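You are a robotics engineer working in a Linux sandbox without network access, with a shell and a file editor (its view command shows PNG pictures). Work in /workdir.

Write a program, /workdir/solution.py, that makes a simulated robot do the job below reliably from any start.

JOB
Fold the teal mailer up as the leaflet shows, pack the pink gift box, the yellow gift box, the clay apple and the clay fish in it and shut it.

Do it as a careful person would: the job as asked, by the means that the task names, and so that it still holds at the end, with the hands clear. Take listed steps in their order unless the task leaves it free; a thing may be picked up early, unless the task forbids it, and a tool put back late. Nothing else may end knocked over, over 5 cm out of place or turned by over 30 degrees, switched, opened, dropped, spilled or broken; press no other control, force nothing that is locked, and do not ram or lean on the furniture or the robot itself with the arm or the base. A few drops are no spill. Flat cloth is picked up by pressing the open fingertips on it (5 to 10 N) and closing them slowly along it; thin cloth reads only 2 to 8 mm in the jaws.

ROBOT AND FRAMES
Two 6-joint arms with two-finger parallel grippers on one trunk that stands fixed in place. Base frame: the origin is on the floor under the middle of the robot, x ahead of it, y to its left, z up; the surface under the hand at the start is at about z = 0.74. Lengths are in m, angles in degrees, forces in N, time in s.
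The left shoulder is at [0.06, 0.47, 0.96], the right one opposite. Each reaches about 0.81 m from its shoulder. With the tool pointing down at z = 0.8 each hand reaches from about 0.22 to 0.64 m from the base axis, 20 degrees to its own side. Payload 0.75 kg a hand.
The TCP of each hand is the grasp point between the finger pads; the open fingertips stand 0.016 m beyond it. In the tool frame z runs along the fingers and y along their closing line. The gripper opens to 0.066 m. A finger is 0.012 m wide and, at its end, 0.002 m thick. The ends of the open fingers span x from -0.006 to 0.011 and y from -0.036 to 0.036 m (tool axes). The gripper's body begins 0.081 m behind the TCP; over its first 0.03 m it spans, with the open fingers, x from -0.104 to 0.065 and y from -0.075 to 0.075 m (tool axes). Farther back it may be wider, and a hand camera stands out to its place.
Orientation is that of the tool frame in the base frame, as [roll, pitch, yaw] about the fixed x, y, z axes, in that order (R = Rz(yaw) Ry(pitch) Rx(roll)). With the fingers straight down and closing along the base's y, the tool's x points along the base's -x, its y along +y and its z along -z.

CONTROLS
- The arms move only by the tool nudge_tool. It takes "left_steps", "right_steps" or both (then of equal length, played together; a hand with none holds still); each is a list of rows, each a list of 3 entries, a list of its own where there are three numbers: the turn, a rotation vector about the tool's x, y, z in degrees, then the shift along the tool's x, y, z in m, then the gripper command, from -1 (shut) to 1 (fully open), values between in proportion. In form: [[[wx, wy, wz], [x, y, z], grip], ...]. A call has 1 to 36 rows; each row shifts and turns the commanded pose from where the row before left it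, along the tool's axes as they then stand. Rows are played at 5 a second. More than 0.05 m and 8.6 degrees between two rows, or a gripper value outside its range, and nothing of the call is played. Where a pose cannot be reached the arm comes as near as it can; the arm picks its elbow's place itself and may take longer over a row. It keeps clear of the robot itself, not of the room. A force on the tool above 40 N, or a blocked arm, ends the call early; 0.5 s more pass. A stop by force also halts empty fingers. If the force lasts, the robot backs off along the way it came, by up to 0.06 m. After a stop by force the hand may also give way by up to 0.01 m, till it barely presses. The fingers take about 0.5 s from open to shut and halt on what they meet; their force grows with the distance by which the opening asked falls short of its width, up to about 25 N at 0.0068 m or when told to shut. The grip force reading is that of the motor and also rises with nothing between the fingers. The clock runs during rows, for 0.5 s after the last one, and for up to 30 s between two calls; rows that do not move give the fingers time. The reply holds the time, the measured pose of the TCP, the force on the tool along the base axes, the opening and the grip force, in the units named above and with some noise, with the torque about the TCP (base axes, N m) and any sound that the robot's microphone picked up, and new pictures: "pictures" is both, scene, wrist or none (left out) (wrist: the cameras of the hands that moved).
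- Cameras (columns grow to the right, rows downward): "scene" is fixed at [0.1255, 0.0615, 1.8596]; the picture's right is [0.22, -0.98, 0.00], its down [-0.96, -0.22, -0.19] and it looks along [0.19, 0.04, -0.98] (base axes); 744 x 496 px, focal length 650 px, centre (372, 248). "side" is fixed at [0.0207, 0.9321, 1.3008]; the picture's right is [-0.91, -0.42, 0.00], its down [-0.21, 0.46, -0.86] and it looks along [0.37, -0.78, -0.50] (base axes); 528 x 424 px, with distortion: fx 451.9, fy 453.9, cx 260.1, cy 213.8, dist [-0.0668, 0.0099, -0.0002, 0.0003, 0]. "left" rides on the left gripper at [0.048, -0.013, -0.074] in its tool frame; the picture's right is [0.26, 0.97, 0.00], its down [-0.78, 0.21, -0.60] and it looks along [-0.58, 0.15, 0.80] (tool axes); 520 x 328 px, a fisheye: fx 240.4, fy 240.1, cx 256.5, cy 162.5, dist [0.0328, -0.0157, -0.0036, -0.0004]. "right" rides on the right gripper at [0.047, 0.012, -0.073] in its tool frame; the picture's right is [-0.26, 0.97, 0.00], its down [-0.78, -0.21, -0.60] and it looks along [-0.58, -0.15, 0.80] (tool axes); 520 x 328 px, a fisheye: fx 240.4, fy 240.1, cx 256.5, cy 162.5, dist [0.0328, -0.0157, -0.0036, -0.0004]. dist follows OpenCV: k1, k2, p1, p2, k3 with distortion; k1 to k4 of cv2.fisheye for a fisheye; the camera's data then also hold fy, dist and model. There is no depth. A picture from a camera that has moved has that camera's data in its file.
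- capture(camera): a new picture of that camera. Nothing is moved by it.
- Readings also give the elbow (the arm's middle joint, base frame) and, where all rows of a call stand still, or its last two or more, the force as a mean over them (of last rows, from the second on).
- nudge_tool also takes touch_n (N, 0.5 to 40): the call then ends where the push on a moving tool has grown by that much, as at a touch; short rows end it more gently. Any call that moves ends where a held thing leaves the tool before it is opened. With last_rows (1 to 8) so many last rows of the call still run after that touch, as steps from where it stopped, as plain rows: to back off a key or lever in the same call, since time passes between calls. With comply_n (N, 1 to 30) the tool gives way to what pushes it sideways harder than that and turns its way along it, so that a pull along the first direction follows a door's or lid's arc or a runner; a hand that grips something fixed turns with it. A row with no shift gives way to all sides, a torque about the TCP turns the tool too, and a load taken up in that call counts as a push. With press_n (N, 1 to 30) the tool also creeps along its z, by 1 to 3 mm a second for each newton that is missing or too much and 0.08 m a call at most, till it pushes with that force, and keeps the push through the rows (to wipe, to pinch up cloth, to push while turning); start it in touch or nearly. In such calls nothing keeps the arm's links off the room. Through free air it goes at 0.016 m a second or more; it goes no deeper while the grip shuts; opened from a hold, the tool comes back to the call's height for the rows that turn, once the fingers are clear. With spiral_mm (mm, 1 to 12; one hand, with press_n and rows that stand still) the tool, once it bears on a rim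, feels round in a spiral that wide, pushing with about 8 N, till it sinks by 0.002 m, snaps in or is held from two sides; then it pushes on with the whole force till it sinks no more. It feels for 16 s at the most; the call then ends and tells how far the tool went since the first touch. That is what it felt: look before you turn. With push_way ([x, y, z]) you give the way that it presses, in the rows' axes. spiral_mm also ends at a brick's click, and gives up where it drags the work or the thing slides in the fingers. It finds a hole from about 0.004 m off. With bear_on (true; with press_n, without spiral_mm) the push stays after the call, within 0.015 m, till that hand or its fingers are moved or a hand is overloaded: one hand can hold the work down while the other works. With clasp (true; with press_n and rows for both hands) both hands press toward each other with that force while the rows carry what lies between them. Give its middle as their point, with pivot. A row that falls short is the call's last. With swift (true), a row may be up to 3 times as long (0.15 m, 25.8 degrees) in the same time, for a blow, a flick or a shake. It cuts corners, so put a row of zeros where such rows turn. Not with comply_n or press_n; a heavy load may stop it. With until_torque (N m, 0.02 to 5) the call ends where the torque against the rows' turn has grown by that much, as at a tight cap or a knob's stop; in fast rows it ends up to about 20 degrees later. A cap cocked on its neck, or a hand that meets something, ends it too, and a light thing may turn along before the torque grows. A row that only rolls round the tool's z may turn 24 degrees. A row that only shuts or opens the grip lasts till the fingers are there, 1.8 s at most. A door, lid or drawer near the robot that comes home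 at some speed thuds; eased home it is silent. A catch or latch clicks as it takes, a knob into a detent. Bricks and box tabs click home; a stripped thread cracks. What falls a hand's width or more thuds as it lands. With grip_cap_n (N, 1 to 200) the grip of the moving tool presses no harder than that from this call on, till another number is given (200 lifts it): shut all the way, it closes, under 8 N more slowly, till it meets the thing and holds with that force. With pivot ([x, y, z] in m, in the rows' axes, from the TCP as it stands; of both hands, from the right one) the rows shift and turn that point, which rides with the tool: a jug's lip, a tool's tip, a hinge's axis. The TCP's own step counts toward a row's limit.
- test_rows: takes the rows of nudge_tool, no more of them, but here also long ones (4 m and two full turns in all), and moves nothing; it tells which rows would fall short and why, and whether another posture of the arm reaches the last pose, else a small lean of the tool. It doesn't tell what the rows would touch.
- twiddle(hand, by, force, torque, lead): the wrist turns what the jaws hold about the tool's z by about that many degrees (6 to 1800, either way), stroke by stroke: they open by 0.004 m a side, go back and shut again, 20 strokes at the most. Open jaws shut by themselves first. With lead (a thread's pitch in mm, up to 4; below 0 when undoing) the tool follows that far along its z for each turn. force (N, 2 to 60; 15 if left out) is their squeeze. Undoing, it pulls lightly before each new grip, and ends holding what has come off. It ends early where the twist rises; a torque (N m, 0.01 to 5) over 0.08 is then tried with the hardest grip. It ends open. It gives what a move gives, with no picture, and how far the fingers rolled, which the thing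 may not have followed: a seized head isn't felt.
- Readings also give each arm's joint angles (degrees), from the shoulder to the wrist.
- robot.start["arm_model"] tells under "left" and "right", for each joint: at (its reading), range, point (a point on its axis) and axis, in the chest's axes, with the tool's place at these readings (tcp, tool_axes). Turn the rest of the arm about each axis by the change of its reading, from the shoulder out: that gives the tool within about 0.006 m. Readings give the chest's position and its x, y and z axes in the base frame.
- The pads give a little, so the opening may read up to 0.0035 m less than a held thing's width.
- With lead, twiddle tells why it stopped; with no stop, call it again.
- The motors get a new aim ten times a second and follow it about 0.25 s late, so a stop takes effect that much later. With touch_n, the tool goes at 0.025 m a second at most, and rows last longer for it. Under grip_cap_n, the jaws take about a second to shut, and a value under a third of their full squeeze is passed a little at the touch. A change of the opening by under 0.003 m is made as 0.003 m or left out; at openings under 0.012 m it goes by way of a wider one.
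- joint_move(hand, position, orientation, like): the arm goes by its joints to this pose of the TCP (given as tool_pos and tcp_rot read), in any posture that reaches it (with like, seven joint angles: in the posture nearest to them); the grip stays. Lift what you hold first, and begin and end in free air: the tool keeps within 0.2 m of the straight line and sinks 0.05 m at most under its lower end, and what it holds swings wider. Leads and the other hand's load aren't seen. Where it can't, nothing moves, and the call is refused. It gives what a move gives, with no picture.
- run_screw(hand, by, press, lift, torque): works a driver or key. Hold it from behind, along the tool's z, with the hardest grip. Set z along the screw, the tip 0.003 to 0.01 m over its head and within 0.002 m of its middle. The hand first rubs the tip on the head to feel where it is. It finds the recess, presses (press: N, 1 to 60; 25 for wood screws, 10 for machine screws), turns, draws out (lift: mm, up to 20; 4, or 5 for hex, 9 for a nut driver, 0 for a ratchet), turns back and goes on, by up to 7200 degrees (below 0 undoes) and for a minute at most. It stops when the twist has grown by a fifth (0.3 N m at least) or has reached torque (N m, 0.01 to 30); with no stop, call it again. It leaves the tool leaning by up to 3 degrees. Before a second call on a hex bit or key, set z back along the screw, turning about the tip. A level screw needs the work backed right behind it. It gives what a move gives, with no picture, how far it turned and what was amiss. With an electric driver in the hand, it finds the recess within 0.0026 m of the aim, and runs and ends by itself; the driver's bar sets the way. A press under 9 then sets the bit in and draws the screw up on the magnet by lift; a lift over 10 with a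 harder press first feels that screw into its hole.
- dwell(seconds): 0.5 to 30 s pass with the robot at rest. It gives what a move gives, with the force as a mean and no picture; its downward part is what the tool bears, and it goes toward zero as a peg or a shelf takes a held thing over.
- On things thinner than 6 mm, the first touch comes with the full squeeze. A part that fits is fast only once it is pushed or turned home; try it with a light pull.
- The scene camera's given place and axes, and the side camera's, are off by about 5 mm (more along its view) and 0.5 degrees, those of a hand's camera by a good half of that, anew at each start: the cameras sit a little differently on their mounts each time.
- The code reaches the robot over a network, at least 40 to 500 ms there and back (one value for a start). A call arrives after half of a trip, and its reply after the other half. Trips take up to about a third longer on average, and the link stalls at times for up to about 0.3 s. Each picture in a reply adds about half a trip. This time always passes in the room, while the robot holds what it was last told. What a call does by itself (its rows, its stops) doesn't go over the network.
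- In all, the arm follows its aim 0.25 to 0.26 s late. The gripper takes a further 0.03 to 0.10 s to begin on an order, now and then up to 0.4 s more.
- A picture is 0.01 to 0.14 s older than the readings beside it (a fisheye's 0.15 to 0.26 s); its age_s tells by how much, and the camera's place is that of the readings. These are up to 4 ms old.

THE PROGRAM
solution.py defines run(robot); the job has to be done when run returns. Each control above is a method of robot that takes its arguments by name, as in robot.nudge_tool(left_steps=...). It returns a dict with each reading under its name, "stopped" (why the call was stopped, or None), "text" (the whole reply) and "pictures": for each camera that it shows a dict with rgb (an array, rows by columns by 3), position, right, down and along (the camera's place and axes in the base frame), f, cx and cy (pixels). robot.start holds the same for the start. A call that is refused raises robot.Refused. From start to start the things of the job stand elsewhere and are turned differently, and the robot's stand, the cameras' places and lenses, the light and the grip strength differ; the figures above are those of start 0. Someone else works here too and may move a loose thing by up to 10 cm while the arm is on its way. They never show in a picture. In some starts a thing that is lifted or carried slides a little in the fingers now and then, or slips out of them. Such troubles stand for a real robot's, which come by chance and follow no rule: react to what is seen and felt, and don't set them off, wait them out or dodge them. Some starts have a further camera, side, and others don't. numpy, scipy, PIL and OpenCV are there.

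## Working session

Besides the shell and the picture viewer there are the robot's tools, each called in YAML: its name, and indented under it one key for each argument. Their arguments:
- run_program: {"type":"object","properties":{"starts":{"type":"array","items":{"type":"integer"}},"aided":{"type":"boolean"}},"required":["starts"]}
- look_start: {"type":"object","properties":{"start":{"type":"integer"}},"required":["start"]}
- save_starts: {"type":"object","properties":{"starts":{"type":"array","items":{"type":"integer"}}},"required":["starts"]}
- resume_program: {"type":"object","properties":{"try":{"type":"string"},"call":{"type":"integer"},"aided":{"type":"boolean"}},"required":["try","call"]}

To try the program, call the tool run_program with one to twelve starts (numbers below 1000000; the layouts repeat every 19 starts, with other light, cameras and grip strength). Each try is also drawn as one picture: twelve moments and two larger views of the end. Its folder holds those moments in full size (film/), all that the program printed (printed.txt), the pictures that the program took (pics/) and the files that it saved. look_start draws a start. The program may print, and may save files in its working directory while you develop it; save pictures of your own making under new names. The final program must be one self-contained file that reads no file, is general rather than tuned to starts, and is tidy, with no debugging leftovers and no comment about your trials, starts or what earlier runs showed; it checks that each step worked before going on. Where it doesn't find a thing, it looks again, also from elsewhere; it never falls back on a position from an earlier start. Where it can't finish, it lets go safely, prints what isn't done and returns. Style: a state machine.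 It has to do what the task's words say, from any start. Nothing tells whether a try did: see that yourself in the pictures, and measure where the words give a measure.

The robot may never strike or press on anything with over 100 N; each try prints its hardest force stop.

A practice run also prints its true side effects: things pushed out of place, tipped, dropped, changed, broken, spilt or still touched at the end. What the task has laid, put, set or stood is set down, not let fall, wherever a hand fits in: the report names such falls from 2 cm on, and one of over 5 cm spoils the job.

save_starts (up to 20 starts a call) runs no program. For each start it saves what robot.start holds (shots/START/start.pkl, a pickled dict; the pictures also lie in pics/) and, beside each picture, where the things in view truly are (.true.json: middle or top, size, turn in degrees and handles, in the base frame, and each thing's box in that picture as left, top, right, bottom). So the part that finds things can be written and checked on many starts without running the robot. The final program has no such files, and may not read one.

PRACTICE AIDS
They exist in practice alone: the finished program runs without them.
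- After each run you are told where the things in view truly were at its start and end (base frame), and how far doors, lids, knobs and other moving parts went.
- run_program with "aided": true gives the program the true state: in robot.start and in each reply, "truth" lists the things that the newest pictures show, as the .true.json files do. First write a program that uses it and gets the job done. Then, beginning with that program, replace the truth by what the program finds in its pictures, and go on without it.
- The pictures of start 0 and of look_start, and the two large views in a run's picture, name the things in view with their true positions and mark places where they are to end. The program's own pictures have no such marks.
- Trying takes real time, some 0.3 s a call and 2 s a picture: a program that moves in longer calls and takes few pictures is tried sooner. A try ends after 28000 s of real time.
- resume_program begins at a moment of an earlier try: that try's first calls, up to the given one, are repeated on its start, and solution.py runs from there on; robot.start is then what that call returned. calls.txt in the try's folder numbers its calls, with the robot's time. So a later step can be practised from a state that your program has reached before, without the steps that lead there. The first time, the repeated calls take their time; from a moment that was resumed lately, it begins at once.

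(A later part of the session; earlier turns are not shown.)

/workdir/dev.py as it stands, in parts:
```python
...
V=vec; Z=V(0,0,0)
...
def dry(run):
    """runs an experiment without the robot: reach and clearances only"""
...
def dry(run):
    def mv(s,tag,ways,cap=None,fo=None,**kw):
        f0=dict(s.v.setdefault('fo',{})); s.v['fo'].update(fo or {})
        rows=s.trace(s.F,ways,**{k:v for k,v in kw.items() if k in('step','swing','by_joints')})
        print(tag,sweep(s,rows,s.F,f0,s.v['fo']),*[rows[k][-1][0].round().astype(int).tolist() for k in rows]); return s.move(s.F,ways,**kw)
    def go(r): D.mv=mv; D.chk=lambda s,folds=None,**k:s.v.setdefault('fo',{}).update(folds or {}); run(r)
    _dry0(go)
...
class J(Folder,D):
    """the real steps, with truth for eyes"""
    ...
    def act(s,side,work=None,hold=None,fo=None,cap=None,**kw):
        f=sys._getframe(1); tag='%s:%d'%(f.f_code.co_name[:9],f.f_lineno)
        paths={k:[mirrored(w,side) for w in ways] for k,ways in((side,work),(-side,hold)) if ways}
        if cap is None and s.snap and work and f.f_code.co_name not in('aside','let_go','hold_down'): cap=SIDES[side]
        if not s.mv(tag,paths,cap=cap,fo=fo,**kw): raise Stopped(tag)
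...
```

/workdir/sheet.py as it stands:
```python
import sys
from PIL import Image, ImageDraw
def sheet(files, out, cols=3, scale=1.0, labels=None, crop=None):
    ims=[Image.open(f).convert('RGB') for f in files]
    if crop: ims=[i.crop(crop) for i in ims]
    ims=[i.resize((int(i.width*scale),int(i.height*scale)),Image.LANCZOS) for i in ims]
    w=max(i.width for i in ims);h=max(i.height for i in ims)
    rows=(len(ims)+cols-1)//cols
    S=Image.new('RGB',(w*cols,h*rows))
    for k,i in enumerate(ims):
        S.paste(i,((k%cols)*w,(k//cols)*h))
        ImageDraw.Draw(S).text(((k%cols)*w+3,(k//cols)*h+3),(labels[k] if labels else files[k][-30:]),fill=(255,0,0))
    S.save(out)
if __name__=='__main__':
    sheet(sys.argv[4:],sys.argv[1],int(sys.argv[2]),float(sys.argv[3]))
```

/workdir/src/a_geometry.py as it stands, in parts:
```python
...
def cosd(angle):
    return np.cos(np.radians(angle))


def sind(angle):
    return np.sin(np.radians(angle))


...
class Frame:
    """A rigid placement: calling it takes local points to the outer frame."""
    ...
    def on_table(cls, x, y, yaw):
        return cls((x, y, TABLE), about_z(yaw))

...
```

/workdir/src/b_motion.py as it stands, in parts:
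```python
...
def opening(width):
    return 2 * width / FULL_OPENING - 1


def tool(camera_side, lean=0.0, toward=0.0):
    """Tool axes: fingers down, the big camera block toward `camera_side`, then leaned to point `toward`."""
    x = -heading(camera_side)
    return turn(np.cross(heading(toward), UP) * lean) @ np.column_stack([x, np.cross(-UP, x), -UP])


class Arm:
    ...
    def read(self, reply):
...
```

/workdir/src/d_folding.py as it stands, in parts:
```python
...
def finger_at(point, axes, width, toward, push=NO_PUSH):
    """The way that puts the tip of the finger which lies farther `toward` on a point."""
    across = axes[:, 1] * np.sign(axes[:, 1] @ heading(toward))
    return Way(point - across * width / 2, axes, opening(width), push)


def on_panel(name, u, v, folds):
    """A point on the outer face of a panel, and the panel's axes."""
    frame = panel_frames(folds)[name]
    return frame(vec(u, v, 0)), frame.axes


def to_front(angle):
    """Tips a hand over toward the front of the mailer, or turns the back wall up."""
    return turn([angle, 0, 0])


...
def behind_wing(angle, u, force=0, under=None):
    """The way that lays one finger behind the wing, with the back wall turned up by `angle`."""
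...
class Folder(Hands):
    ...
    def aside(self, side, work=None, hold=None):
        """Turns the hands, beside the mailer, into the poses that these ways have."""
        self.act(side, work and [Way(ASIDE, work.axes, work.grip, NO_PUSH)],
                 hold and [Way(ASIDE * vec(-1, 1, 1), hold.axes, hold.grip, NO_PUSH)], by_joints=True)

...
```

```bash
cd /workdir
cat > solution.py <<'E'
import sys; sys.path.insert(0,'/workdir')
from dev import *
def run(robot):
    d=J(robot,14,('043',114)); d.snap=True; d.F=Frame.on_table(378,-3,-93.5); s=-1; nm=SIDES[s]; self=d
    d.v['fo']={'front':90,'lid':12,'back':77,**{f'{a} {b} ear':88 for a in('left','right') for b in('front','back')}}
    def fo(o,t,i): return {nm+' outer':o,nm+' top':t,nm+' inner':i}
    def on(o,t,i,dd): return on_panel('right inner',INNER_HINGE+dd,-3,{'right outer':o,'right top':t,'right inner':i})
    steep=tool(90,8,180)
    def end(chord,along=0,across=0,off=0,up=0):
        c,n=vec(cosd(chord),0,sind(chord)),vec(-sind(chord),0,cosd(chord))
        return finger_at(vec(OUTER_HINGE,-3,up)+c*(INNER_END-OUTER_HINGE+off),steep,66,0,n*across-c*along)
    def under(o,t,i,dd,F,lean,w=66):
        p,A_=on(o,t,i,dd); return finger_at(p-A_[:,2],tool(90,lean,180),w,0,A_[:,2]*F)
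    def over(o,t,i,dd,F,lean,w=None):
        p,A_=on(o,t,i,dd); p=p-A_[:,2]+V(1,0,0)
        return finger_at(p,to_front(20)@tool(270,lean,180),w or 99-p[0],180,A_[:,2]*F)
    self.act(s,[behind_wing(76,170),behind_wing(76,105)],step=20)
    self.act(s,[behind_wing(104,105,1.5),Way(),Way(),Way(),Way()],step=8,fo={'back':90})
    self.act(s,[behind_wing(82,108),behind_wing(82,170),Way(ASIDE)],step=20,fo={'back':83},cap='scene')
    self.aside(s,end(0))
    self.act(s,[end(0,off=10,up=15),end(0,0,-2,10)],step=20)
    self.act(s,[end(0,0,-2),end(0,8,-2),Way(),Way()],step=4)
    self.act(s,[end(.5,8),end(10,8,1.6),end(30,7,1.6)],step=3,fo=fo(0,25,18))
    self.act(s,[end(15,3),end(6,off=8),end(0,off=20,up=20)],step=8,fo=fo(0,12,4))
    flat=lambda u,z:finger_at(vec(u,-3,z),tool(90,42,180),66,0)
    self.act(s,[flat(232,20),flat(224,2)],step=15,cap='')
    self.act(s,[flat(197,2),under(8,20,10,28,2,42)],step=5,fo=fo(8,20,10),cap='')
    self.act(s,[under(o,20,10,22,2,l) for o,l in((20,42),(32,42),(45,42),(60,45),(75,48))],step=6,fo=fo(75,20,10),cap='')
    self.act(s,[under(90,22,12,16,6,50),under(90,45,15,14,8,50),under(90,68,15,13,9,50)],step=4,fo=fo(90,68,15))
    self.act(s,[under(90,90,15,10,12,45),Way(),Way()],step=3,fo=fo(90,90,15))
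    self.act(s,[under(90,90,20,6,16,40),Way(),Way()],step=3,fo=fo(90,90,35),cap='left scene')
    self.act(s,[under(90,60,30,18,0,40),under(75,45,25,18,0,45),under(40,35,20,18,0,45),Way(ASIDE)],step=12,fo=fo(55,40,30))
    self.aside(s,over(40,40,30,20,0,15,45))
    self.act(s,[Way(V(185,-3,95)),over(40,40,30,20,0,15,45)],step=20)
    self.act(s,[over(60,45,25,20,1,15,45),over(75,55,25,18,3,15,45),over(90,70,30,16,5,15,40)],step=6,fo=fo(90,55,40))
    self.act(s,[over(90,90,35,16,8,12),over(90,90,55,24,6,6)],step=3,fo=fo(90,75,60))
    self.act(s,[over(90,90,68,36,4,0)],step=3,fo=fo(90,75,75))
    self.act(s,[over(90,90,80,38,3,0)],step=3,fo=fo(90,75,95))
    self.act(s,[Way(V(90,-3,18),grip=SHUT,push=Z),Way(),Way(),Way(),Way()],cap='left',fo=fo(90,90,90))
    self.act(s,[Way(grip=opening(30)),Way(),Way(),Way()],cap='left side scene')
if __name__=='__main__': dry(run)
E
./dr 220 | sed 's/R.fin+1.F:-5@0//' | grep @
```

```text
run:17 R.fin+1/F:-4@0 [12] [28, 31, 95, 64, 51, -93]
run:18 L.fin+1/lw:-9@6 R.fin+1/F:-4@0 [14] [31, 23, 111, 73, 45, -127]
run:19 L.fin+1/lw:-5@0 R.fin+1/F:-4@0 [13] [12, 14, 124, 66, 56, -120]
aside:61 R.fin+1/F:-4@0 [31] [33, 12, 110, 9, 55, 24]
run:21 R.fin+1/F:-4@0 [9] [37, 33, 105, 11, 38, 25]
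run:22 R.fin+1/F:-4@0 L.fin+1/li:-1@3 [7] [38, 33, 103, 10, 39, 27]
run:23 R.fin+1/F:-4@0 L.fin+1/li:-2@3 [24] [40, 27, 100, 9, 49, 31]
run:24 R.fin+1/F:-4@0 [10] [36, 29, 106, 10, 41, 25]
run:26 R.fin+1/F:-4@0 [8] [21, 32, 117, 72, 42, -44]
run:27 R.fin+1/F:-4@0 L.fin+1/li:-4@13 [14] [27, 29, 114, 70, 41, -34]
run:28 R.fin+1/F:-4@0 L.fin+1/li:-4@0 [20] [35, 26, 107, 71, 42, -23]
run:29 R.fin+1/F:-4@0 [13] [38, 31, 104, 77, 41, -27]
run:30 R.fin+1/F:-4@0 L.fin+1/li:-3@3 [6] [39, 32, 102, 69, 38, -18]
run:31 R.fin+1/F:-4@0 L.fin+1/li:-1@0 [4] [40, 31, 100, 58, 37, -7]
run:32 R.fin+1/F:-4@0 [21] [14, 13, 123, 60, 53, -32]
aside:61 R.fin+1/F:-4@0 [31] [35, 1, 129, 6, 25, -156]
run:34 R.fin+1/F:-4@0 [8] [45, 21, 118, -5, 17, -137]
run:35 R.fin+1/F:-4@0 L.fin+1/li:-3@13 [14] [52, 27, 106, -11, 23, -125]
run:36 R.fin+1/F:-4@0 L.fin+1/li:-3@2 [8] [56, 33, 99, -22, 33, -112]
run:37 R.fin+1/F:-4@0 L.fin+1/li:-3@1 R.fish/hand:6@5 [6] [57, 36, 94, -25, 40, -108]
run:38 R.fin+1/F:-4@0 L.fin+1/li:-3@0 R.fish/hand:6@0 [3] [57, 37, 95, -26, 39, -107]
run:39 L.fin+1/li:-7@1 L.fin-1/lo:-5@1 R.fin+1/F:-4@0 [6] [57, 37, 95, -26, 38, -107]
run:40 L.fin+1/li:-5@0 L.fin-1/lo:-5@0 R.fin+1/F:-4@0 [5] [57, 37, 95, -26, 38, -107]
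```

resume_program:
  try: "043_start14"
  call: 114
  aided: true

```text
start 14: the program crashed; ended at 392 s after 36 calls; force stops 1, the hardest at 40 N; side effects: mailer front is still touched; mailer left inner is still touched; picture: runs/047_start14/film.png
truly, at the start (base frame, m): teal mailer middle [0.339, 0.064, 0.741], turned -83.0 degrees; pink gift box middle [0.525, -0.199, 0.749], turned 72.0 degrees; teal mailer inside top [0.343, 0.064, 0.743], turned -83.0 degrees; yellow gift box middle [0.371, -0.387, 0.749], turned -4.0 degrees; clay apple middle [0.308, 0.327, 0.749], turned -77.0 degrees; clay fish middle [0.536, 0.374, 0.75], turned 1.0 degrees; teal mailer left back ear middle [0.413, 0.189, 0.741], turned to 0.0 degrees (shut 90.0, open 0.0); teal mailer left inner wall middle [0.318, 0.251, 0.741], turned to 0.0 degrees (shut 90.0, open 0.0); teal mailer left wall top middle [0.321, 0.219, 0.741], turned to 0.0 degrees (shut 90.0, open 0.0); teal mailer left outer wall middle [0.325, 0.186, 0.741], turned to -0.0 degrees (shut 90.0, open 0.0); teal mailer left lid wing middle [0.503, 0.187, 0.741], turned to 0.0 degrees (shut 90.0, open 0.0); teal mailer right front ear middle [0.266, -0.062, 0.741], turned to -0.0 degrees (shut 90.0, open 0.0); teal mailer right outer wall middle [0.353, -0.059, 0.741], turned to -0.0 degrees (shut 90.0, open 0.0); teal mailer right wall top middle [0.357, -0.091, 0.741], turned to 0.0 degrees (shut 90.0, open 0.0); teal mailer back wall middle [0.427, 0.074, 0.741], turned to -0.0 degrees (shut 90.0, open 0.0); teal mailer right inner wall middle [0.36, -0.123, 0.741], turned to 0.0 degrees (shut 90.0, open 0.0)
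truly, at the end (base frame, m): teal mailer middle [0.381, -0.006, 0.741], turned -95.0 degrees; pink gift box middle [0.525, -0.199, 0.749], turned 72.0 degrees; teal mailer inside top [0.385, -0.007, 0.743], turned -95.0 degrees; yellow gift box middle [0.371, -0.387, 0.749], turned -4.0 degrees; clay apple middle [0.308, 0.327, 0.749], turned -77.0 degrees; clay fish middle [0.536, 0.374, 0.75], turned 1.0 degrees; teal mailer left wall top middle [0.389, 0.082, 0.801], turned to 85.5 degrees (shut 90.0, open 0.0); teal mailer left inner wall middle [0.386, 0.051, 0.796], turned to 13.8 degrees (shut 90.0, open 0.0); teal mailer left outer wall middle [0.39, 0.086, 0.771], turned to 90.6 degrees (shut 90.0, open 0.0); teal mailer front wall middle [0.322, -0.001, 0.771], turned to 89.8 degrees (shut 90.0, open 0.0); teal mailer left front ear middle [0.356, 0.083, 0.77], turned to 96.7 degrees (shut 90.0, open 0.0); teal mailer right front ear middle [0.34, -0.095, 0.77], turned to 84.7 degrees (shut 90.0, open 0.0); teal mailer left back ear middle [0.425, 0.07, 0.771], turned to 112.4 degrees (shut 90.0, open 0.0); teal mailer left lid wing middle [0.444, 0.092, 0.858], turned to 1.5 degrees (shut 90.0, open 0.0); teal mailer right outer wall middle [0.37, -0.129, 0.742], turned to 0.2 degrees (shut 90.0, open 0.0); teal mailer right back ear middle [0.408, -0.099, 0.771], turned to 89.4 degrees (shut 90.0, open 0.0)
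truly, parts that move: teal mailer left back ear turns from 90 (shut) to 0 (open) degrees: 0 at the start, 0 to 113.8 on the way, 112.4 at the end; teal mailer left inner wall turns from 90 (shut) to 0 (open) degrees: 0 at the start, 0 to 19.1 on the way, 13.8 at the end; teal mailer left wall top turns from 90 (shut) to 0 (open) degrees: 0 at the start, 0 to 97.8 on the way, 85.5 at the end; teal mailer left outer wall turns from 90 (shut) to 0 (open) degrees: -0 at the start, -0 to 91.3 on the way, 90.6 at the end; teal mailer left lid wing turns from 90 (shut) to 0 (open) degrees: 0 at the start, 0 to 3.9 on the way, 1.5 at the end; teal mailer right front ear turns from 90 (shut) to 0 (open) degrees: -0 at the start, -0 to 84.7 on the way, 84.7 at the end; teal mailer right outer wall turns from 90 (shut) to 0 (open) degrees: -0 at the start, -0 to 0.3 on the way, 0.2 at the end; teal mailer right wall top turns from 90 (shut) to 0 (open) degrees: 0 at the start, 0 to 0.1 on the way, 0.1 at the end
Traceback (most recent call last):
  File "solution.py", line 37, in run
    self.act(s,[over(90,90,68,36,4,0)],step=3,fo=fo(90,75,75))
    ~~~~~~~~^^^^^^^^^^^^^^^^^^^^^^^^^^^^^^^^^^^^^^^^^^^^^^^^^^
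  File "/workdir/dev.py", line 190, in act
    if not s.mv(tag,paths,cap=cap,fo=fo,**kw): raise Stopped(tag)
                                               ^^^^^^^^^^^^^^^^^^
dev.Stopped: run:37
```

```bash
cd /workdir; ./lg "" 300 | grep -E '\||look|STOP|runs|Err|click'
```

```text
/workdir/runs/047_start14
115 run:17 L[-100,61,130] e[0,0,-1] F[0,-1,-2] w66 | M[378,-3,742] y-93 t0 K=77 F=90 lbe=88 L=11 rbe=90 rfe=85  
117 run:18 L[-107,0,124] e[1,3,2] F[2,3,-1] w66 | M[378,-3,743] y-93 t2 K=92 F=92 lbe=88 lfe=86 lw=4 L=16 rbe=90 rfe=85  
119 run:19 L[-239,-18,133] e[1,2,3] F[0,3,-2] w66 | M[378,-3,741] y-93 t0 K=82 F=90 lfe=86 L=12 rbe=90 rfe=85  
122 run:21 L[-194,-3,6] e[-1,0,1] F[-1,-3,5] w66 | M[378,-3,741] y-93 t0 F=90 lbe=88 lfe=86 lt=1 rbe=89 rfe=85  
124 run:22 L[-182,-5,6] e[1,-2,1] F[-8,-1,2] w66 | M[378,-3,742] y-93 t0 F=90 lbe=88 lfe=86 lt=1 rbe=89 rfe=85  
126 run:23 L[-162,-4,66] e[5,-1,0] F[-6,-2,-1] w66 | M[378,-4,742] y-94 t0 F=90 lbe=88 lfe=86 li=13 lo=18 lt=14 lw=2 rbe=89 rfe=85  
128 run:24 L[-200,-1,26] e[3,2,1] F[1,0,-1] w66 | M[379,-4,742] y-94 t0 F=90 lbe=88 lfe=85 li=1 lo=4 lt=4 rbe=89 rfe=85  
133 run:29 L[-55,-2,90] e[-2,1,-2] F[-3,-3,7] w64 | M[379,-4,741] y-94 t0 F=90 lbe=90 lfe=90 li=16 lo=90 lt=75 lw=2 L=12 rfe=85  
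135 run:30 L[-52,-1,83] e[0,2,-1] F[1,-2,10] w64 | M[379,-4,741] y-94 t0 F=90 lbe=90 lfe=90 li=16 lo=90 lt=93 lw=2 L=12 rfe=85  
137 run:31 L[-54,-2,79] e[0,1,-3] F[9,2,9] w63 | M[378,-4,741] y-93 t0 F=90 lbe=89 lfe=89 li=19 lo=88 lt=98 lw=2 L=12 rfe=85  
140 run:32 L[-238,-18,132] e[2,2,2] F[0,-1,1] w66 | M[378,-4,742] y-94 t0 K=82 F=90 lfe=87 li=7 lt=54 rbe=89 rfe=85  
143 run:34 L[-158,0,61] e[-1,1,0] F[-2,-1,-3] w45 | M[378,-4,742] y-94 t0 F=90 lbe=88 lfe=87 li=7 lo=50 lt=54 lw=2 rbe=89 rfe=85  
145 run:35 L[-92,-1,59] e[-1,0,1] F[-2,-2,7] w39 | M[378,-4,741] y-94 t0 F=90 lbe=112 lfe=90 li=10 lo=90 lt=85 lw=2 rbe=89 rfe=85  
147 run:36 L[-83,4,60] e[2,6,19] F[-11,-14,26] w28 | M[381,-6,741] y-95 t0 F=89 lbe=114 lfe=117 li=13 lo=91 lt=85 lw=2 rbe=89 rfe=85  
149 run:37 L[-81,5,60] e[0,0,0] F[5,4,2] w28 | M[381,-6,741] y-95 t0 F=90 lbe=112 lfe=98 li=14 lo=91 lt=85 lw=2 rbe=89 rfe=85 ['stopped in row 3 (left hand): the force on the tool passed its limit at 40 N (the readings are from after the stop); the commanded pose is now the measured one'] STOPPED
```

```bash
cd /workdir
python3 - <<'E'
s=open('solution.py').read()
s=s.replace("('043',114)","('047',135)").replace("378,-3,-93.5","379,-4,-94").replace("'back':77","'back':82")
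a=s.index("    self.act(s,[behind_wing(76,170)"); b=s.index("    self.act(s,[over(90,90,68,36")
s=s[:a]+'''    d.v['fo'].update(fo(90,90,15))
    self.act(s,[under(90,90,35,15,9,35),under(90,90,50,17,8,28),Way()],step=3,fo=fo(90,90,50))
    self.act(s,[under(90,70,35,20,0,40),under(75,55,25,20,0,45),under(40,45,20,20,0,45),Way(ASIDE)],step=12,fo=fo(50,52,25))
    self.aside(s,over(40,40,30,20,0,15,45))
    self.act(s,[Way(V(185,-3,95)),over(38,50,25,14,0,15,45)],step=20,cap='')
    self.act(s,[over(55,52,25,14,1,15,45),over(75,56,28,17,2,15,45),over(90,60,30,20,3,15,40)],step=6,fo=fo(90,60,30))
    self.act(s,[over(90,80,42,22,5,12),over(90,90,55,26,5,6)],step=3,fo=fo(90,85,60))
'''+s[b:]
open('solution.py','w').write(s)
E
./dr 220 | sed 's/R.fin+1.F:-[45]@0//' | grep @
```

```text
run:18  L.fin+1/li:-3@9 L.fin+1/lt:-3@8 L.d405/T:6@9 [10] [45, 35, 91, 33, 40, 18]
run:19  L.fin+1/li:-3@0 L.d405/T:6@0 [23] [14, 14, 122, 60, 54, -31]
run:22  L.fin+1/li:-1@12 [15] [52, 27, 105, -10, 24, -126]
run:23  L.fin+1/li:-2@7 [10] [56, 33, 98, -22, 33, -113]
run:24  L.fin+1/li:-3@3 R.fish/hand:5@4 [5] [57, 37, 94, -25, 40, -109]
run:25  L.fin+1/li:-3@0 R.fish/hand:5@0 [3] [57, 37, 95, -26, 39, -108]
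run:26 L.fin+1/li:-7@1 L.fin-1/lo:-5@2  [6] [57, 37, 95, -26, 38, -108]
run:27 L.fin+1/li:-5@0 L.fin-1/lo:-5@0  [5] [57, 37, 95, -26, 38, -108]
```

resume_program:
  try: "047_start14"
  call: 135
  aided: true

```text
start 14: the program ran to its end; ended at 403 s after 20 calls; force stops 0; side effects: mailer front is still touched; mailer left inner is still touched; picture: runs/048_start14/film.png
truly, at the start (base frame, m): teal mailer middle [0.339, 0.064, 0.741], turned -83.0 degrees; pink gift box middle [0.525, -0.199, 0.749], turned 72.0 degrees; teal mailer inside top [0.343, 0.064, 0.743], turned -83.0 degrees; yellow gift box middle [0.371, -0.387, 0.749], turned -4.0 degrees; clay apple middle [0.308, 0.327, 0.749], turned -77.0 degrees; clay fish middle [0.536, 0.374, 0.75], turned 1.0 degrees; teal mailer left back ear middle [0.413, 0.189, 0.741], turned to 0.0 degrees (shut 90.0, open 0.0); teal mailer left inner wall middle [0.318, 0.251, 0.741], turned to 0.0 degrees (shut 90.0, open 0.0); teal mailer left wall top middle [0.321, 0.219, 0.741], turned to 0.0 degrees (shut 90.0, open 0.0); teal mailer left outer wall middle [0.325, 0.186, 0.741], turned to -0.0 degrees (shut 90.0, open 0.0); teal mailer left lid wing middle [0.503, 0.187, 0.741], turned to 0.0 degrees (shut 90.0, open 0.0); teal mailer right front ear middle [0.266, -0.062, 0.741], turned to -0.0 degrees (shut 90.0, open 0.0); teal mailer right outer wall middle [0.353, -0.059, 0.741], turned to -0.0 degrees (shut 90.0, open 0.0); teal mailer right wall top middle [0.357, -0.091, 0.741], turned to 0.0 degrees (shut 90.0, open 0.0); teal mailer back wall middle [0.427, 0.074, 0.741], turned to -0.0 degrees (shut 90.0, open 0.0); teal mailer right inner wall middle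 [0.36, -0.123, 0.741], turned to 0.0 degrees (shut 90.0, open 0.0)
truly, at the end (base frame, m): teal mailer middle [0.38, -0.005, 0.741], turned -94.0 degrees; pink gift box middle [0.525, -0.199, 0.749], turned 72.0 degrees; teal mailer inside top [0.384, -0.005, 0.743], turned -94.0 degrees; yellow gift box middle [0.371, -0.387, 0.749], turned -4.0 degrees; clay apple middle [0.308, 0.327, 0.749], turned -77.0 degrees; clay fish middle [0.536, 0.374, 0.75], turned 1.0 degrees; teal mailer left inner wall middle [0.385, 0.071, 0.776], turned to 77.8 degrees (shut 90.0, open 0.0); teal mailer left outer wall middle [0.386, 0.089, 0.771], turned to 88.3 degrees (shut 90.0, open 0.0); teal mailer left wall top middle [0.386, 0.087, 0.801], turned to 78.6 degrees (shut 90.0, open 0.0); teal mailer front wall middle [0.321, -0.001, 0.771], turned to 89.7 degrees (shut 90.0, open 0.0); teal mailer left back ear middle [0.422, 0.083, 0.772], turned to 89.2 degrees (shut 90.0, open 0.0); teal mailer right front ear middle [0.34, -0.095, 0.77], turned to 84.7 degrees (shut 90.0, open 0.0); teal mailer right outer wall middle [0.371, -0.128, 0.742], turned to 0.2 degrees (shut 90.0, open 0.0); teal mailer right back ear middle [0.409, -0.097, 0.772], turned to 89.4 degrees (shut 90.0, open 0.0); teal mailer left lid wing middle [0.447, 0.094, 0.858], turned to 1.5 degrees (shut 90.0, open 0.0); teal mailer back wall middle [0.442, -0.009, 0.771], turned to 83.7 degrees (shut 90.0, open 0.0)
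truly, parts that move: teal mailer left back ear turns from 90 (shut) to 0 (open) degrees: 0 at the start, 0 to 97 on the way, 89.2 at the end; teal mailer left inner wall turns from 90 (shut) to 0 (open) degrees: 0 at the start, 0 to 86.6 on the way, 77.8 at the end; teal mailer left wall top turns from 90 (shut) to 0 (open) degrees: 0 at the start, 0 to 100.2 on the way, 78.6 at the end; teal mailer left outer wall turns from 90 (shut) to 0 (open) degrees: -0 at the start, -0 to 90.5 on the way, 88.3 at the end; teal mailer left lid wing turns from 90 (shut) to 0 (open) degrees: 0 at the start, 0 to 3.9 on the way, 1.5 at the end; teal mailer right front ear turns from 90 (shut) to 0 (open) degrees: -0 at the start, -0 to 84.7 on the way, 84.7 at the end; teal mailer right outer wall turns from 90 (shut) to 0 (open) degrees: -0 at the start, -0 to 0.3 on the way, 0.2 at the end; teal mailer right wall top turns from 90 (shut) to 0 (open) degrees: 0 at the start, 0 to 0.1 on the way, 0.1 at the end
```

```bash
cd /workdir; ./lg "" 300 | grep -E '\||look|STOP|runs|Err|click'
```

```text
/workdir/runs/048_start14
136 run:18 L[-48,-2,72] e[-3,1,7] F[-9,-15,18] w65 | M[379,-5,741] y-94 t0 K=86 F=90 lbe=90 lfe=90 li=26 lo=90 lt=100 lw=2 L=12 rfe=85  
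138 run:19 L[-239,-18,131] e[1,2,1] F[0,0,-2] w66 | M[380,-6,741] y-95 t0 K=81 F=90 lfe=87 li=11 lt=56 rbe=89 rfe=85  
142 run:22 L[-92,0,60] e[-4,2,-2] F[-2,0,1] w42 | M[380,-6,741] y-95 t0 F=90 lbe=97 lfe=90 li=15 lo=90 lt=78 lw=2 rbe=89 rfe=85  
144 run:23 L[-89,1,38] e[-5,4,-1] F[3,1,1] w29 | M[380,-6,741] y-95 t0 F=90 lbe=89 lfe=90 li=75 lo=89 lt=85 lw=2 rbe=89 rfe=85  
146 run:24 L[-88,1,29] e[-3,4,1] F[5,2,1] w27 | M[380,-6,741] y-95 t0 F=90 lbe=89 lfe=90 li=78 lo=89 lt=87 lw=2 rbe=89 rfe=85  
148 run:25 L[-85,0,27] e[3,3,4] F[6,3,2] w21 | M[380,-5,741] y-94 t0 F=90 lbe=89 lfe=90 li=78 lo=89 lt=87 lw=2 rbe=89 rfe=85  
150 run:26 L[-84,0,27] e[6,3,9] F[0,-3,9] w17 | M[380,-5,741] y-94 t0 F=90 lbe=90 lfe=90 li=87 lo=90 lt=80 lw=2 rbe=89 rfe=85  
152 run:27 L[-84,0,27] e[6,3,9] F[2,1,0] w31 | M[380,-5,741] y-94 t0 F=90 lbe=89 lfe=89 li=78 lo=88 lt=79 lw=2 rbe=89 rfe=85  
```

```bash
cd /workdir; ./lg "" 500 | sed -n '/^14[4-9] /p;/^15/p' | cut -c1-400; r=$(ls -d runs/* | tail -1); cd $r/pics; python3 /workdir/sheet.py /workdir/view/p.png 2 1.6 $(ls *_left.png | tail -5 | sed -n '1p;3,5p')
```

```text
144 run:23 L[-89,1,38] e[-5,4,-1] F[3,1,1] w29 | M[380,-6,741] y-95 t0 F=90 lbe=89 lfe=90 li=75 lo=89 lt=85 lw=2 rbe=89 rfe=85  
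146 run:24 L[-88,1,29] e[-3,4,1] F[5,2,1] w27 | M[380,-6,741] y-95 t0 F=90 lbe=89 lfe=90 li=78 lo=89 lt=87 lw=2 rbe=89 rfe=85  
148 run:25 L[-85,0,27] e[3,3,4] F[6,3,2] w21 | M[380,-5,741] y-94 t0 F=90 lbe=89 lfe=90 li=78 lo=89 lt=87 lw=2 rbe=89 rfe=85  
150 run:26 L[-84,0,27] e[6,3,9] F[0,-3,9] w17 | M[380,-5,741] y-94 t0 F=90 lbe=90 lfe=90 li=87 lo=90 lt=80 lw=2 rbe=89 rfe=85  
152 run:27 L[-84,0,27] e[6,3,9] F[2,1,0] w31 | M[380,-5,741] y-94 t0 F=90 lbe=89 lfe=89 li=78 lo=88 lt=79 lw=2 rbe=89 rfe=85  
```

View /workdir/view/p.png

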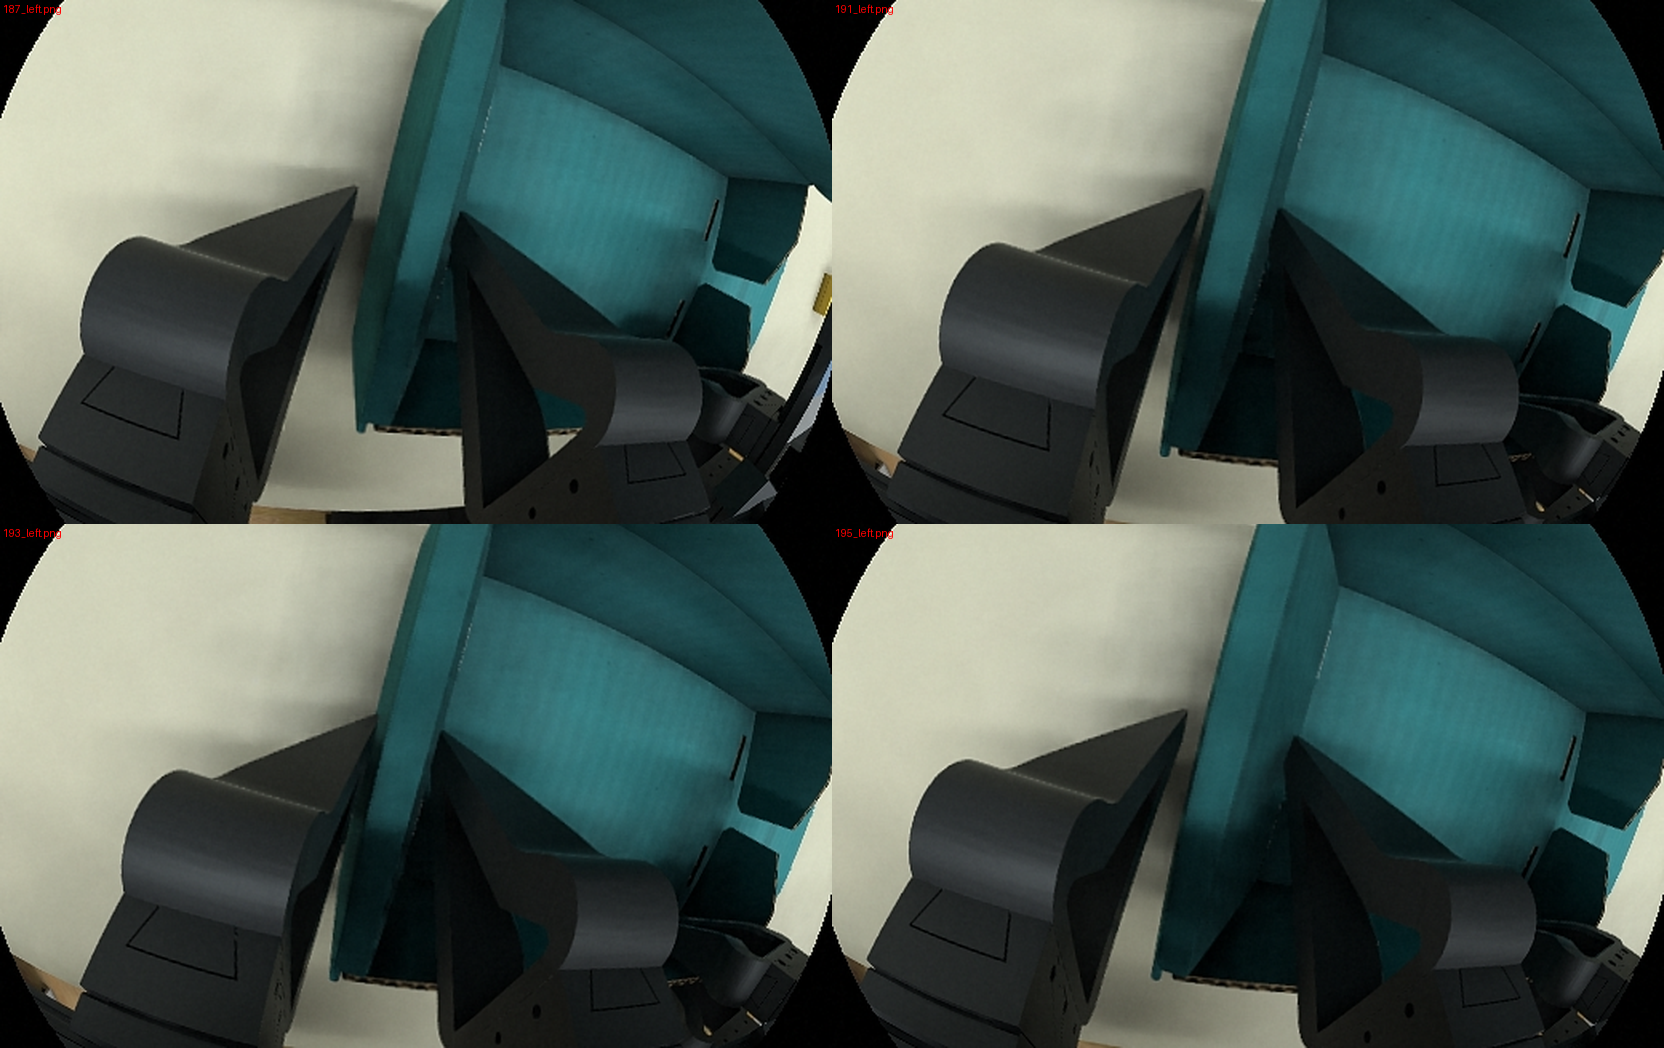

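```bash
cd /workdir
cat > solution.py <<'E'
import sys; sys.path.insert(0,'/workdir')
from dev import *
def run(robot):
    d=J(robot,14,('048',144)); d.snap=True; d.F=Frame.on_table(380,-6,-94.5); s=-1; nm=SIDES[s]; self=d
    R=to_front(20)@tool(270)
    jaw=lambda w,z,push=Z,out=98:Way(V(out-w/2,-3,z),R,opening(w),push)
    self.act(s,[jaw(34,36),jaw(36,9),Way()],step=4)
    self.act(s,[jaw(26,9,out=96),Way(),Way()])
    self.act(s,[jaw(20,11,out=95),Way(),Way()])
    self.act(s,[jaw(14,13,out=95),Way(),Way()])
    self.act(s,[Way(V(90,-3,14),grip=SHUT),Way(),Way(),Way()])
    self.act(s,[Way(push=-15*UP),Way(),Way(),Way()])
    self.act(s,[Way(push=Z),Way(grip=opening(40)),Way(),Way(),Way()],cap='left side scene')
if __name__=='__main__': dry(run)
E
./dr 220 | sed 's/R.fin+1.F:-[45]@0//' | grep -E 'Err|Trou'
```

```text
(no output)
```

resume_program:
  try: "048_start14"
  call: 144
  aided: true

```text
start 14: the program crashed; ended at 399 s after 6 calls; force stops 0; side effects: mailer front is still touched; mailer left side is still touched; mailer left inner is still touched; picture: runs/049_start14/film.png
truly, at the start (base frame, m): teal mailer middle [0.339, 0.064, 0.741], turned -83.0 degrees; pink gift box middle [0.525, -0.199, 0.749], turned 72.0 degrees; teal mailer inside top [0.343, 0.064, 0.743], turned -83.0 degrees; yellow gift box middle [0.371, -0.387, 0.749], turned -4.0 degrees; clay apple middle [0.308, 0.327, 0.749], turned -77.0 degrees; clay fish middle [0.536, 0.374, 0.75], turned 1.0 degrees; teal mailer left back ear middle [0.413, 0.189, 0.741], turned to 0.0 degrees (shut 90.0, open 0.0); teal mailer left inner wall middle [0.318, 0.251, 0.741], turned to 0.0 degrees (shut 90.0, open 0.0); teal mailer left wall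 top middle [0.321, 0.219, 0.741], turned to 0.0 degrees (shut 90.0, open 0.0); teal mailer left outer wall middle [0.325, 0.186, 0.741], turned to -0.0 degrees (shut 90.0, open 0.0); teal mailer left lid wing middle [0.503, 0.187, 0.741], turned to 0.0 degrees (shut 90.0, open 0.0); teal mailer right front ear middle [0.266, -0.062, 0.741], turned to -0.0 degrees (shut 90.0, open 0.0); teal mailer right outer wall middle [0.353, -0.059, 0.741], turned to -0.0 degrees (shut 90.0, open 0.0); teal mailer right wall top middle [0.357, -0.091, 0.741], turned to 0.0 degrees (shut 90.0, open 0.0); teal mailer back wall middle [0.427, 0.074, 0.741], turned to -0.0 degrees (shut 90.0, open 0.0); teal mailer right inner wall middle [0.36, -0.123, 0.741], turned to 0.0 degrees (shut 90.0, open 0.0)
truly, at the end (base frame, m): teal mailer middle [0.381, -0.006, 0.742], turned -95.0 degrees; pink gift box middle [0.525, -0.199, 0.749], turned 72.0 degrees; teal mailer inside top [0.385, -0.007, 0.743], turned -95.0 degrees; yellow gift box middle [0.371, -0.387, 0.749], turned -4.0 degrees; clay apple middle [0.308, 0.327, 0.749], turned -77.0 degrees; clay fish middle [0.536, 0.374, 0.75], turned 1.0 degrees; teal mailer left inner wall middle [0.388, 0.075, 0.774], turned to 92.6 degrees (shut 90.0, open 0.0); teal mailer left outer wall middle [0.389, 0.087, 0.771], turned to 89.1 degrees (shut 90.0, open 0.0); teal mailer left wall top middle [0.388, 0.084, 0.801], turned to 77.1 degrees (shut 90.0, open 0.0); teal mailer front wall middle [0.322, -0.001, 0.771], turned to 89.9 degrees (shut 90.0, open 0.0); teal mailer left back ear middle [0.424, 0.08, 0.773], turned to 89.4 degrees (shut 90.0, open 0.0); teal mailer right front ear middle [0.34, -0.096, 0.77], turned to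 84.7 degrees (shut 90.0, open 0.0); teal mailer right outer wall middle [0.371, -0.129, 0.742], turned to 0.2 degrees (shut 90.0, open 0.0); teal mailer right back ear middle [0.409, -0.099, 0.773], turned to 89.4 degrees (shut 90.0, open 0.0); teal mailer back wall middle [0.443, -0.012, 0.771], turned to 83.6 degrees (shut 90.0, open 0.0); teal mailer left lid wing middle [0.449, 0.092, 0.859], turned to 1.5 degrees (shut 90.0, open 0.0)
truly, parts that move: teal mailer left back ear turns from 90 (shut) to 0 (open) degrees: 0 at the start, 0 to 89.4 on the way, 89.4 at the end; teal mailer left inner wall turns from 90 (shut) to 0 (open) degrees: 0 at the start, 0 to 92.6 on the way, 92.6 at the end; teal mailer left wall top turns from 90 (shut) to 0 (open) degrees: 0 at the start, 0 to 100.2 on the way, 77.1 at the end; teal mailer left outer wall turns from 90 (shut) to 0 (open) degrees: -0 at the start, -0 to 90.5 on the way, 89.1 at the end; teal mailer left lid wing turns from 90 (shut) to 0 (open) degrees: 0 at the start, 0 to 1.5 on the way, 1.5 at the end; teal mailer right front ear turns from 90 (shut) to 0 (open) degrees: -0 at the start, -0 to 84.7 on the way, 84.7 at the end; teal mailer right outer wall turns from 90 (shut) to 0 (open) degrees: -0 at the start, -0 to 0.3 on the way, 0.2 at the end; teal mailer right wall top turns from 90 (shut) to 0 (open) degrees: 0 at the start, 0 to 0.1 on the way, 0.1 at the end
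Traceback (most recent call last):
  File "solution.py", line 9, in run
    self.act(s,[jaw(20,11,out=95),Way(),Way()])
    ~~~~~~~~^^^^^^^^^^^^^^^^^^^^^^^^^^^^^^^^^^^
  File "/workdir/dev.py", line 190, in act
    if not s.mv(tag,paths,cap=cap,fo=fo,**kw): raise Stopped(tag)
                                               ^^^^^^^^^^^^^^^^^^
dev.Stopped: run:9
```

```bash
cd /workdir; ./lg "" 300 | grep -E '\||look|STOP|runs|Err|click'
```

```text
/workdir/runs/049_start14
145 run:7 L[-79,-1,9] e[1,2,0] F[-1,-1,-2] w35 | M[380,-6,742] y-95 t0 K=84 F=90 lbe=89 li=68 lo=89 lt=88 lw=2 rbe=89 rfe=85  
147 run:8 L[-82,0,8] e[1,3,-1] F[5,3,-2] w25 | M[381,-7,741] y-95 t0 K=84 F=90 lbe=89 li=75 lo=89 lt=89 lw=2 rbe=89 rfe=85  
149 run:9 L[-85,-1,9] e[0,0,0] F[0,0,0] w20 | M[381,-6,742] y-95 t0 K=84 F=90 lbe=89 li=93 lo=89 lt=77 lw=2 rbe=89 rfe=85 ['stopped in row 4 (left hand): the held thing left the tool; the commanded pose is now the measured one'] STOPPED
```

```bash
cd /workdir; cat > solution.py <<'E'
import sys; sys.path.insert(0,'/workdir')
from dev import *
def run(robot):
    d=J(robot,14,('049',149)); d.snap=True; d.F=Frame.on_table(381,-6,-95); s=-1; nm=SIDES[s]; self=d
    R=to_front(20)@tool(270)
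    def go(w,**k):
        try: self.act(s,w,**k)
        except Stopped: pass
    go([Way(V(90,-3,10),grip=SHUT),Way(),Way(),Way()])
    go([Way(grip=SHUT),Way(),Way(),Way()])
    go([Way(push=-15*UP),Way(),Way(),Way()])
    go([Way(push=Z),Way(grip=opening(40)),Way(),Way(),Way()],cap='left side scene')
if __name__=='__main__': dry(run)
E
./dr 220 | sed 's/R.fin+1.F:-[45]@0//' | grep -E 'Err|Trou'
```

```text
(no output)
```

resume_program:
  try: "049_start14"
  call: 149
  aided: true

```text
start 14: the program ran to its end; ended at 410 s after 10 calls; force stops 0; side effects: mailer front is still touched; picture: runs/050_start14/film.png
truly, at the start (base frame, m): teal mailer middle [0.339, 0.064, 0.741], turned -83.0 degrees; pink gift box middle [0.525, -0.199, 0.749], turned 72.0 degrees; teal mailer inside top [0.343, 0.064, 0.743], turned -83.0 degrees; yellow gift box middle [0.371, -0.387, 0.749], turned -4.0 degrees; clay apple middle [0.308, 0.327, 0.749], turned -77.0 degrees; clay fish middle [0.536, 0.374, 0.75], turned 1.0 degrees; teal mailer left back ear middle [0.413, 0.189, 0.741], turned to 0.0 degrees (shut 90.0, open 0.0); teal mailer left inner wall middle [0.318, 0.251, 0.741], turned to 0.0 degrees (shut 90.0, open 0.0); teal mailer left wall top middle [0.321, 0.219, 0.741], turned to 0.0 degrees (shut 90.0, open 0.0); teal mailer left outer wall middle [0.325, 0.186, 0.741], turned to -0.0 degrees (shut 90.0, open 0.0); teal mailer left lid wing middle [0.503, 0.187, 0.741], turned to 0.0 degrees (shut 90.0, open 0.0); teal mailer right front ear middle [0.266, -0.062, 0.741], turned to -0.0 degrees (shut 90.0, open 0.0); teal mailer right outer wall middle [0.353, -0.059, 0.741], turned to -0.0 degrees (shut 90.0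, open 0.0); teal mailer right wall top middle [0.357, -0.091, 0.741], turned to 0.0 degrees (shut 90.0, open 0.0); teal mailer back wall middle [0.427, 0.074, 0.741], turned to -0.0 degrees (shut 90.0, open 0.0); teal mailer right inner wall middle [0.36, -0.123, 0.741], turned to 0.0 degrees (shut 90.0, open 0.0)
truly, at the end (base frame, m): teal mailer middle [0.381, -0.006, 0.742], turned -94.0 degrees; pink gift box middle [0.525, -0.199, 0.749], turned 72.0 degrees; teal mailer inside top [0.385, -0.006, 0.743], turned -94.0 degrees; yellow gift box middle [0.371, -0.387, 0.749], turned -4.0 degrees; clay apple middle [0.308, 0.327, 0.749], turned -77.0 degrees; clay fish middle [0.536, 0.374, 0.75], turned 1.0 degrees; teal mailer left outer wall middle [0.388, 0.087, 0.771], turned to 89.8 degrees (shut 90.0, open 0.0); teal mailer left inner wall middle [0.387, 0.08, 0.774], turned to 108.8 degrees (shut 90.0, open 0.0); teal mailer left wall top middle [0.388, 0.084, 0.802], turned to 69.6 degrees (shut 90.0, open 0.0); teal mailer front wall middle [0.322, -0.001, 0.771], turned to 89.9 degrees (shut 90.0, open 0.0); teal mailer left back ear middle [0.424, 0.081, 0.773], turned to 89.5 degrees (shut 90.0, open 0.0); teal mailer right front ear middle [0.341, -0.095, 0.77], turned to 84.7 degrees (shut 90.0, open 0.0); teal mailer right outer wall middle [0.371, -0.128, 0.742], turned to 0.2 degrees (shut 90.0, open 0.0); teal mailer right back ear middle [0.41, -0.099, 0.773], turned to 89.4 degrees (shut 90.0, open 0.0); teal mailer back wall middle [0.443, -0.011, 0.771], turned to 83.1 degrees (shut 90.0, open 0.0); teal mailer left lid wing middle [0.45, 0.093, 0.858], turned to 1.5 degrees (shut 90.0, open 0.0)
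truly, parts that move: teal mailer left back ear turns from 90 (shut) to 0 (open) degrees: 0 at the start, 0 to 89.6 on the way, 89.5 at the end; teal mailer left inner wall turns from 90 (shut) to 0 (open) degrees: 0 at the start, 0 to 110.2 on the way, 108.8 at the end; teal mailer left wall top turns from 90 (shut) to 0 (open) degrees: 0 at the start, 0 to 88.9 on the way, 69.6 at the end; teal mailer left outer wall turns from 90 (shut) to 0 (open) degrees: -0 at the start, -0 to 90 on the way, 89.8 at the end; teal mailer left lid wing turns from 90 (shut) to 0 (open) degrees: 0 at the start, 0 to 1.5 on the way, 1.5 at the end; teal mailer right front ear turns from 90 (shut) to 0 (open) degrees: -0 at the start, -0 to 84.7 on the way, 84.7 at the end; teal mailer right outer wall turns from 90 (shut) to 0 (open) degrees: -0 at the start, -0 to 0.2 on the way, 0.2 at the end; teal mailer right wall top turns from 90 (shut) to 0 (open) degrees: 0 at the start, 0 to 0 on the way, 0 at the end
```

```bash
cd /workdir; ./lg "" 300 | grep -E '\||look|STOP|runs|Err|click'
```

```text
/workdir/runs/050_start14
150 go:7 L[-89,-2,10] e[1,1,0] F[1,0,-2] w8 | M[381,-6,742] y-95 t0 K=83 F=90 lbe=90 li=110 lo=90 lt=70 lw=2 rbe=89 rfe=85  
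152 go:7 L[-89,-2,10] e[1,1,0] F[2,1,-2] w8 | M[381,-6,742] y-95 t0 K=83 F=90 lbe=90 li=110 lo=90 lt=70 lw=2 rbe=89 rfe=85  
154 go:7 L[-90,-3,10] e[0,0,0] F[1,1,11] w8 | M[381,-6,742] y-95 t0 K=83 F=90 lbe=90 li=110 lo=90 lt=70 lw=2 rbe=89 rfe=85  
156 go:7 L[-90,-3,10] e[0,0,0] F[-2,-1,-1] w40 | M[381,-6,742] y-94 t0 K=83 F=90 lbe=90 li=109 lo=90 lt=70 lw=2 rbe=89 rfe=85  
```

```bash
cd /workdir; cat > solution.py <<'E'
import sys; sys.path.insert(0,'/workdir')
from dev import *
def run(robot):
    d=J(robot,14,('050',156)); d.snap=True; d.F=Frame.on_table(381,-6,-94.5); s=-1; nm=SIDES[s]; self=d
    def go(w,**k):
        try: self.act(s,w,**k)
        except Stopped: pass
    go([Way(V(90,-3,80))],step=15)
    go([Way(V(88,-3,78),grip=SHUT),Way(),Way(),Way()],cap='')
    go([Way(V(88,-3,64),push=-3*UP),Way(),Way()],step=3)
    for F in (8,14,20,27): go([Way(push=-F*UP),Way(),Way(),Way()])
    go([Way(push=Z),Way(V(88,-3,100))],cap='left side scene')
if __name__=='__main__': dry(run)
E
./dr 220 | sed 's/R.fin+1.F:-[45]@0//' | grep -E 'Err|Trou'
```

```text
(no output)
```

resume_program:
  try: "050_start14"
  call: 156
  aided: true

```text
start 14: the program ran to its end; ended at 429 s after 17 calls; force stops 0; side effects: mailer front is still touched; picture: runs/051_start14/film.png
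truly, at the start (base frame, m): teal mailer middle [0.339, 0.064, 0.741], turned -83.0 degrees; pink gift box middle [0.525, -0.199, 0.749], turned 72.0 degrees; teal mailer inside top [0.343, 0.064, 0.743], turned -83.0 degrees; yellow gift box middle [0.371, -0.387, 0.749], turned -4.0 degrees; clay apple middle [0.308, 0.327, 0.749], turned -77.0 degrees; clay fish middle [0.536, 0.374, 0.75], turned 1.0 degrees; teal mailer left back ear middle [0.413, 0.189, 0.741], turned to 0.0 degrees (shut 90.0, open 0.0); teal mailer left inner wall middle [0.318, 0.251, 0.741], turned to 0.0 degrees (shut 90.0, open 0.0); teal mailer left wall top middle [0.321, 0.219, 0.741], turned to 0.0 degrees (shut 90.0, open 0.0); teal mailer left outer wall middle [0.325, 0.186, 0.741], turned to -0.0 degrees (shut 90.0, open 0.0); teal mailer left lid wing middle [0.503, 0.187, 0.741], turned to 0.0 degrees (shut 90.0, open 0.0); teal mailer right front ear middle [0.266, -0.062, 0.741], turned to -0.0 degrees (shut 90.0, open 0.0); teal mailer right outer wall middle [0.353, -0.059, 0.741], turned to -0.0 degrees (shut 90.0, open 0.0); teal mailer right wall top middle [0.357, -0.091, 0.741], turned to 0.0 degrees (shut 90.0, open 0.0); teal mailer back wall middle [0.427, 0.074, 0.741], turned to -0.0 degrees (shut 90.0, open 0.0); teal mailer right inner wall middle [0.36, -0.123, 0.741], turned to 0.0 degrees (shut 90.0, open 0.0)
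truly, at the end (base frame, m): teal mailer middle [0.381, -0.006, 0.741], turned -94.0 degrees; pink gift box middle [0.525, -0.199, 0.749], turned 72.0 degrees; teal mailer inside top [0.385, -0.006, 0.743], turned -94.0 degrees; yellow gift box middle [0.371, -0.387, 0.749], turned -4.0 degrees; clay apple middle [0.308, 0.327, 0.749], turned -77.0 degrees; clay fish middle [0.536, 0.374, 0.75], turned 1.0 degrees; teal mailer front wall middle [0.322, -0.001, 0.771], turned to 89.9 degrees (shut 90.0, open 0.0); teal mailer right front ear middle [0.341, -0.095, 0.77], turned to 84.7 degrees (shut 90.0, open 0.0); teal mailer left wall top middle [0.388, 0.084, 0.802], turned to 69.8 degrees (shut 90.0, open 0.0); teal mailer left lid wing middle [0.45, 0.093, 0.858], turned to 1.5 degrees (shut 90.0, open 0.0); teal mailer left inner wall middle [0.387, 0.08, 0.774], turned to 107.9 degrees (shut 90.0, open 0.0); teal mailer left outer wall middle [0.388, 0.087, 0.771], turned to 89.8 degrees (shut 90.0, open 0.0); teal mailer left back ear middle [0.424, 0.081, 0.773], turned to 89.5 degrees (shut 90.0, open 0.0); teal mailer right outer wall middle [0.372, -0.128, 0.742], turned to 0.2 degrees (shut 90.0, open 0.0); teal mailer right back ear middle [0.411, -0.098, 0.773], turned to 89.4 degrees (shut 90.0, open 0.0); teal mailer lid middle [0.443, -0.01, 0.857], turned to 11.2 degrees (shut 90.0, open 0.0)
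truly, parts that move: teal mailer left back ear turns from 90 (shut) to 0 (open) degrees: 0 at the start, 0 to 89.6 on the way, 89.5 at the end; teal mailer left inner wall turns from 90 (shut) to 0 (open) degrees: 0 at the start, 0 to 110.2 on the way, 107.9 at the end; teal mailer left wall top turns from 90 (shut) to 0 (open) degrees: 0 at the start, 0 to 77.1 on the way, 69.8 at the end; teal mailer left outer wall turns from 90 (shut) to 0 (open) degrees: -0 at the start, -0 to 90 on the way, 89.8 at the end; teal mailer left lid wing turns from 90 (shut) to 0 (open) degrees: 0 at the start, 0 to 1.5 on the way, 1.5 at the end; teal mailer right front ear turns from 90 (shut) to 0 (open) degrees: -0 at the start, -0 to 84.7 on the way, 84.7 at the end; teal mailer right outer wall turns from 90 (shut) to 0 (open) degrees: -0 at the start, -0 to 0.2 on the way, 0.2 at the end; teal mailer right wall top turns from 90 (shut) to 0 (open) degrees: 0 at the start, 0 to 0 on the way, 0 at the end
```

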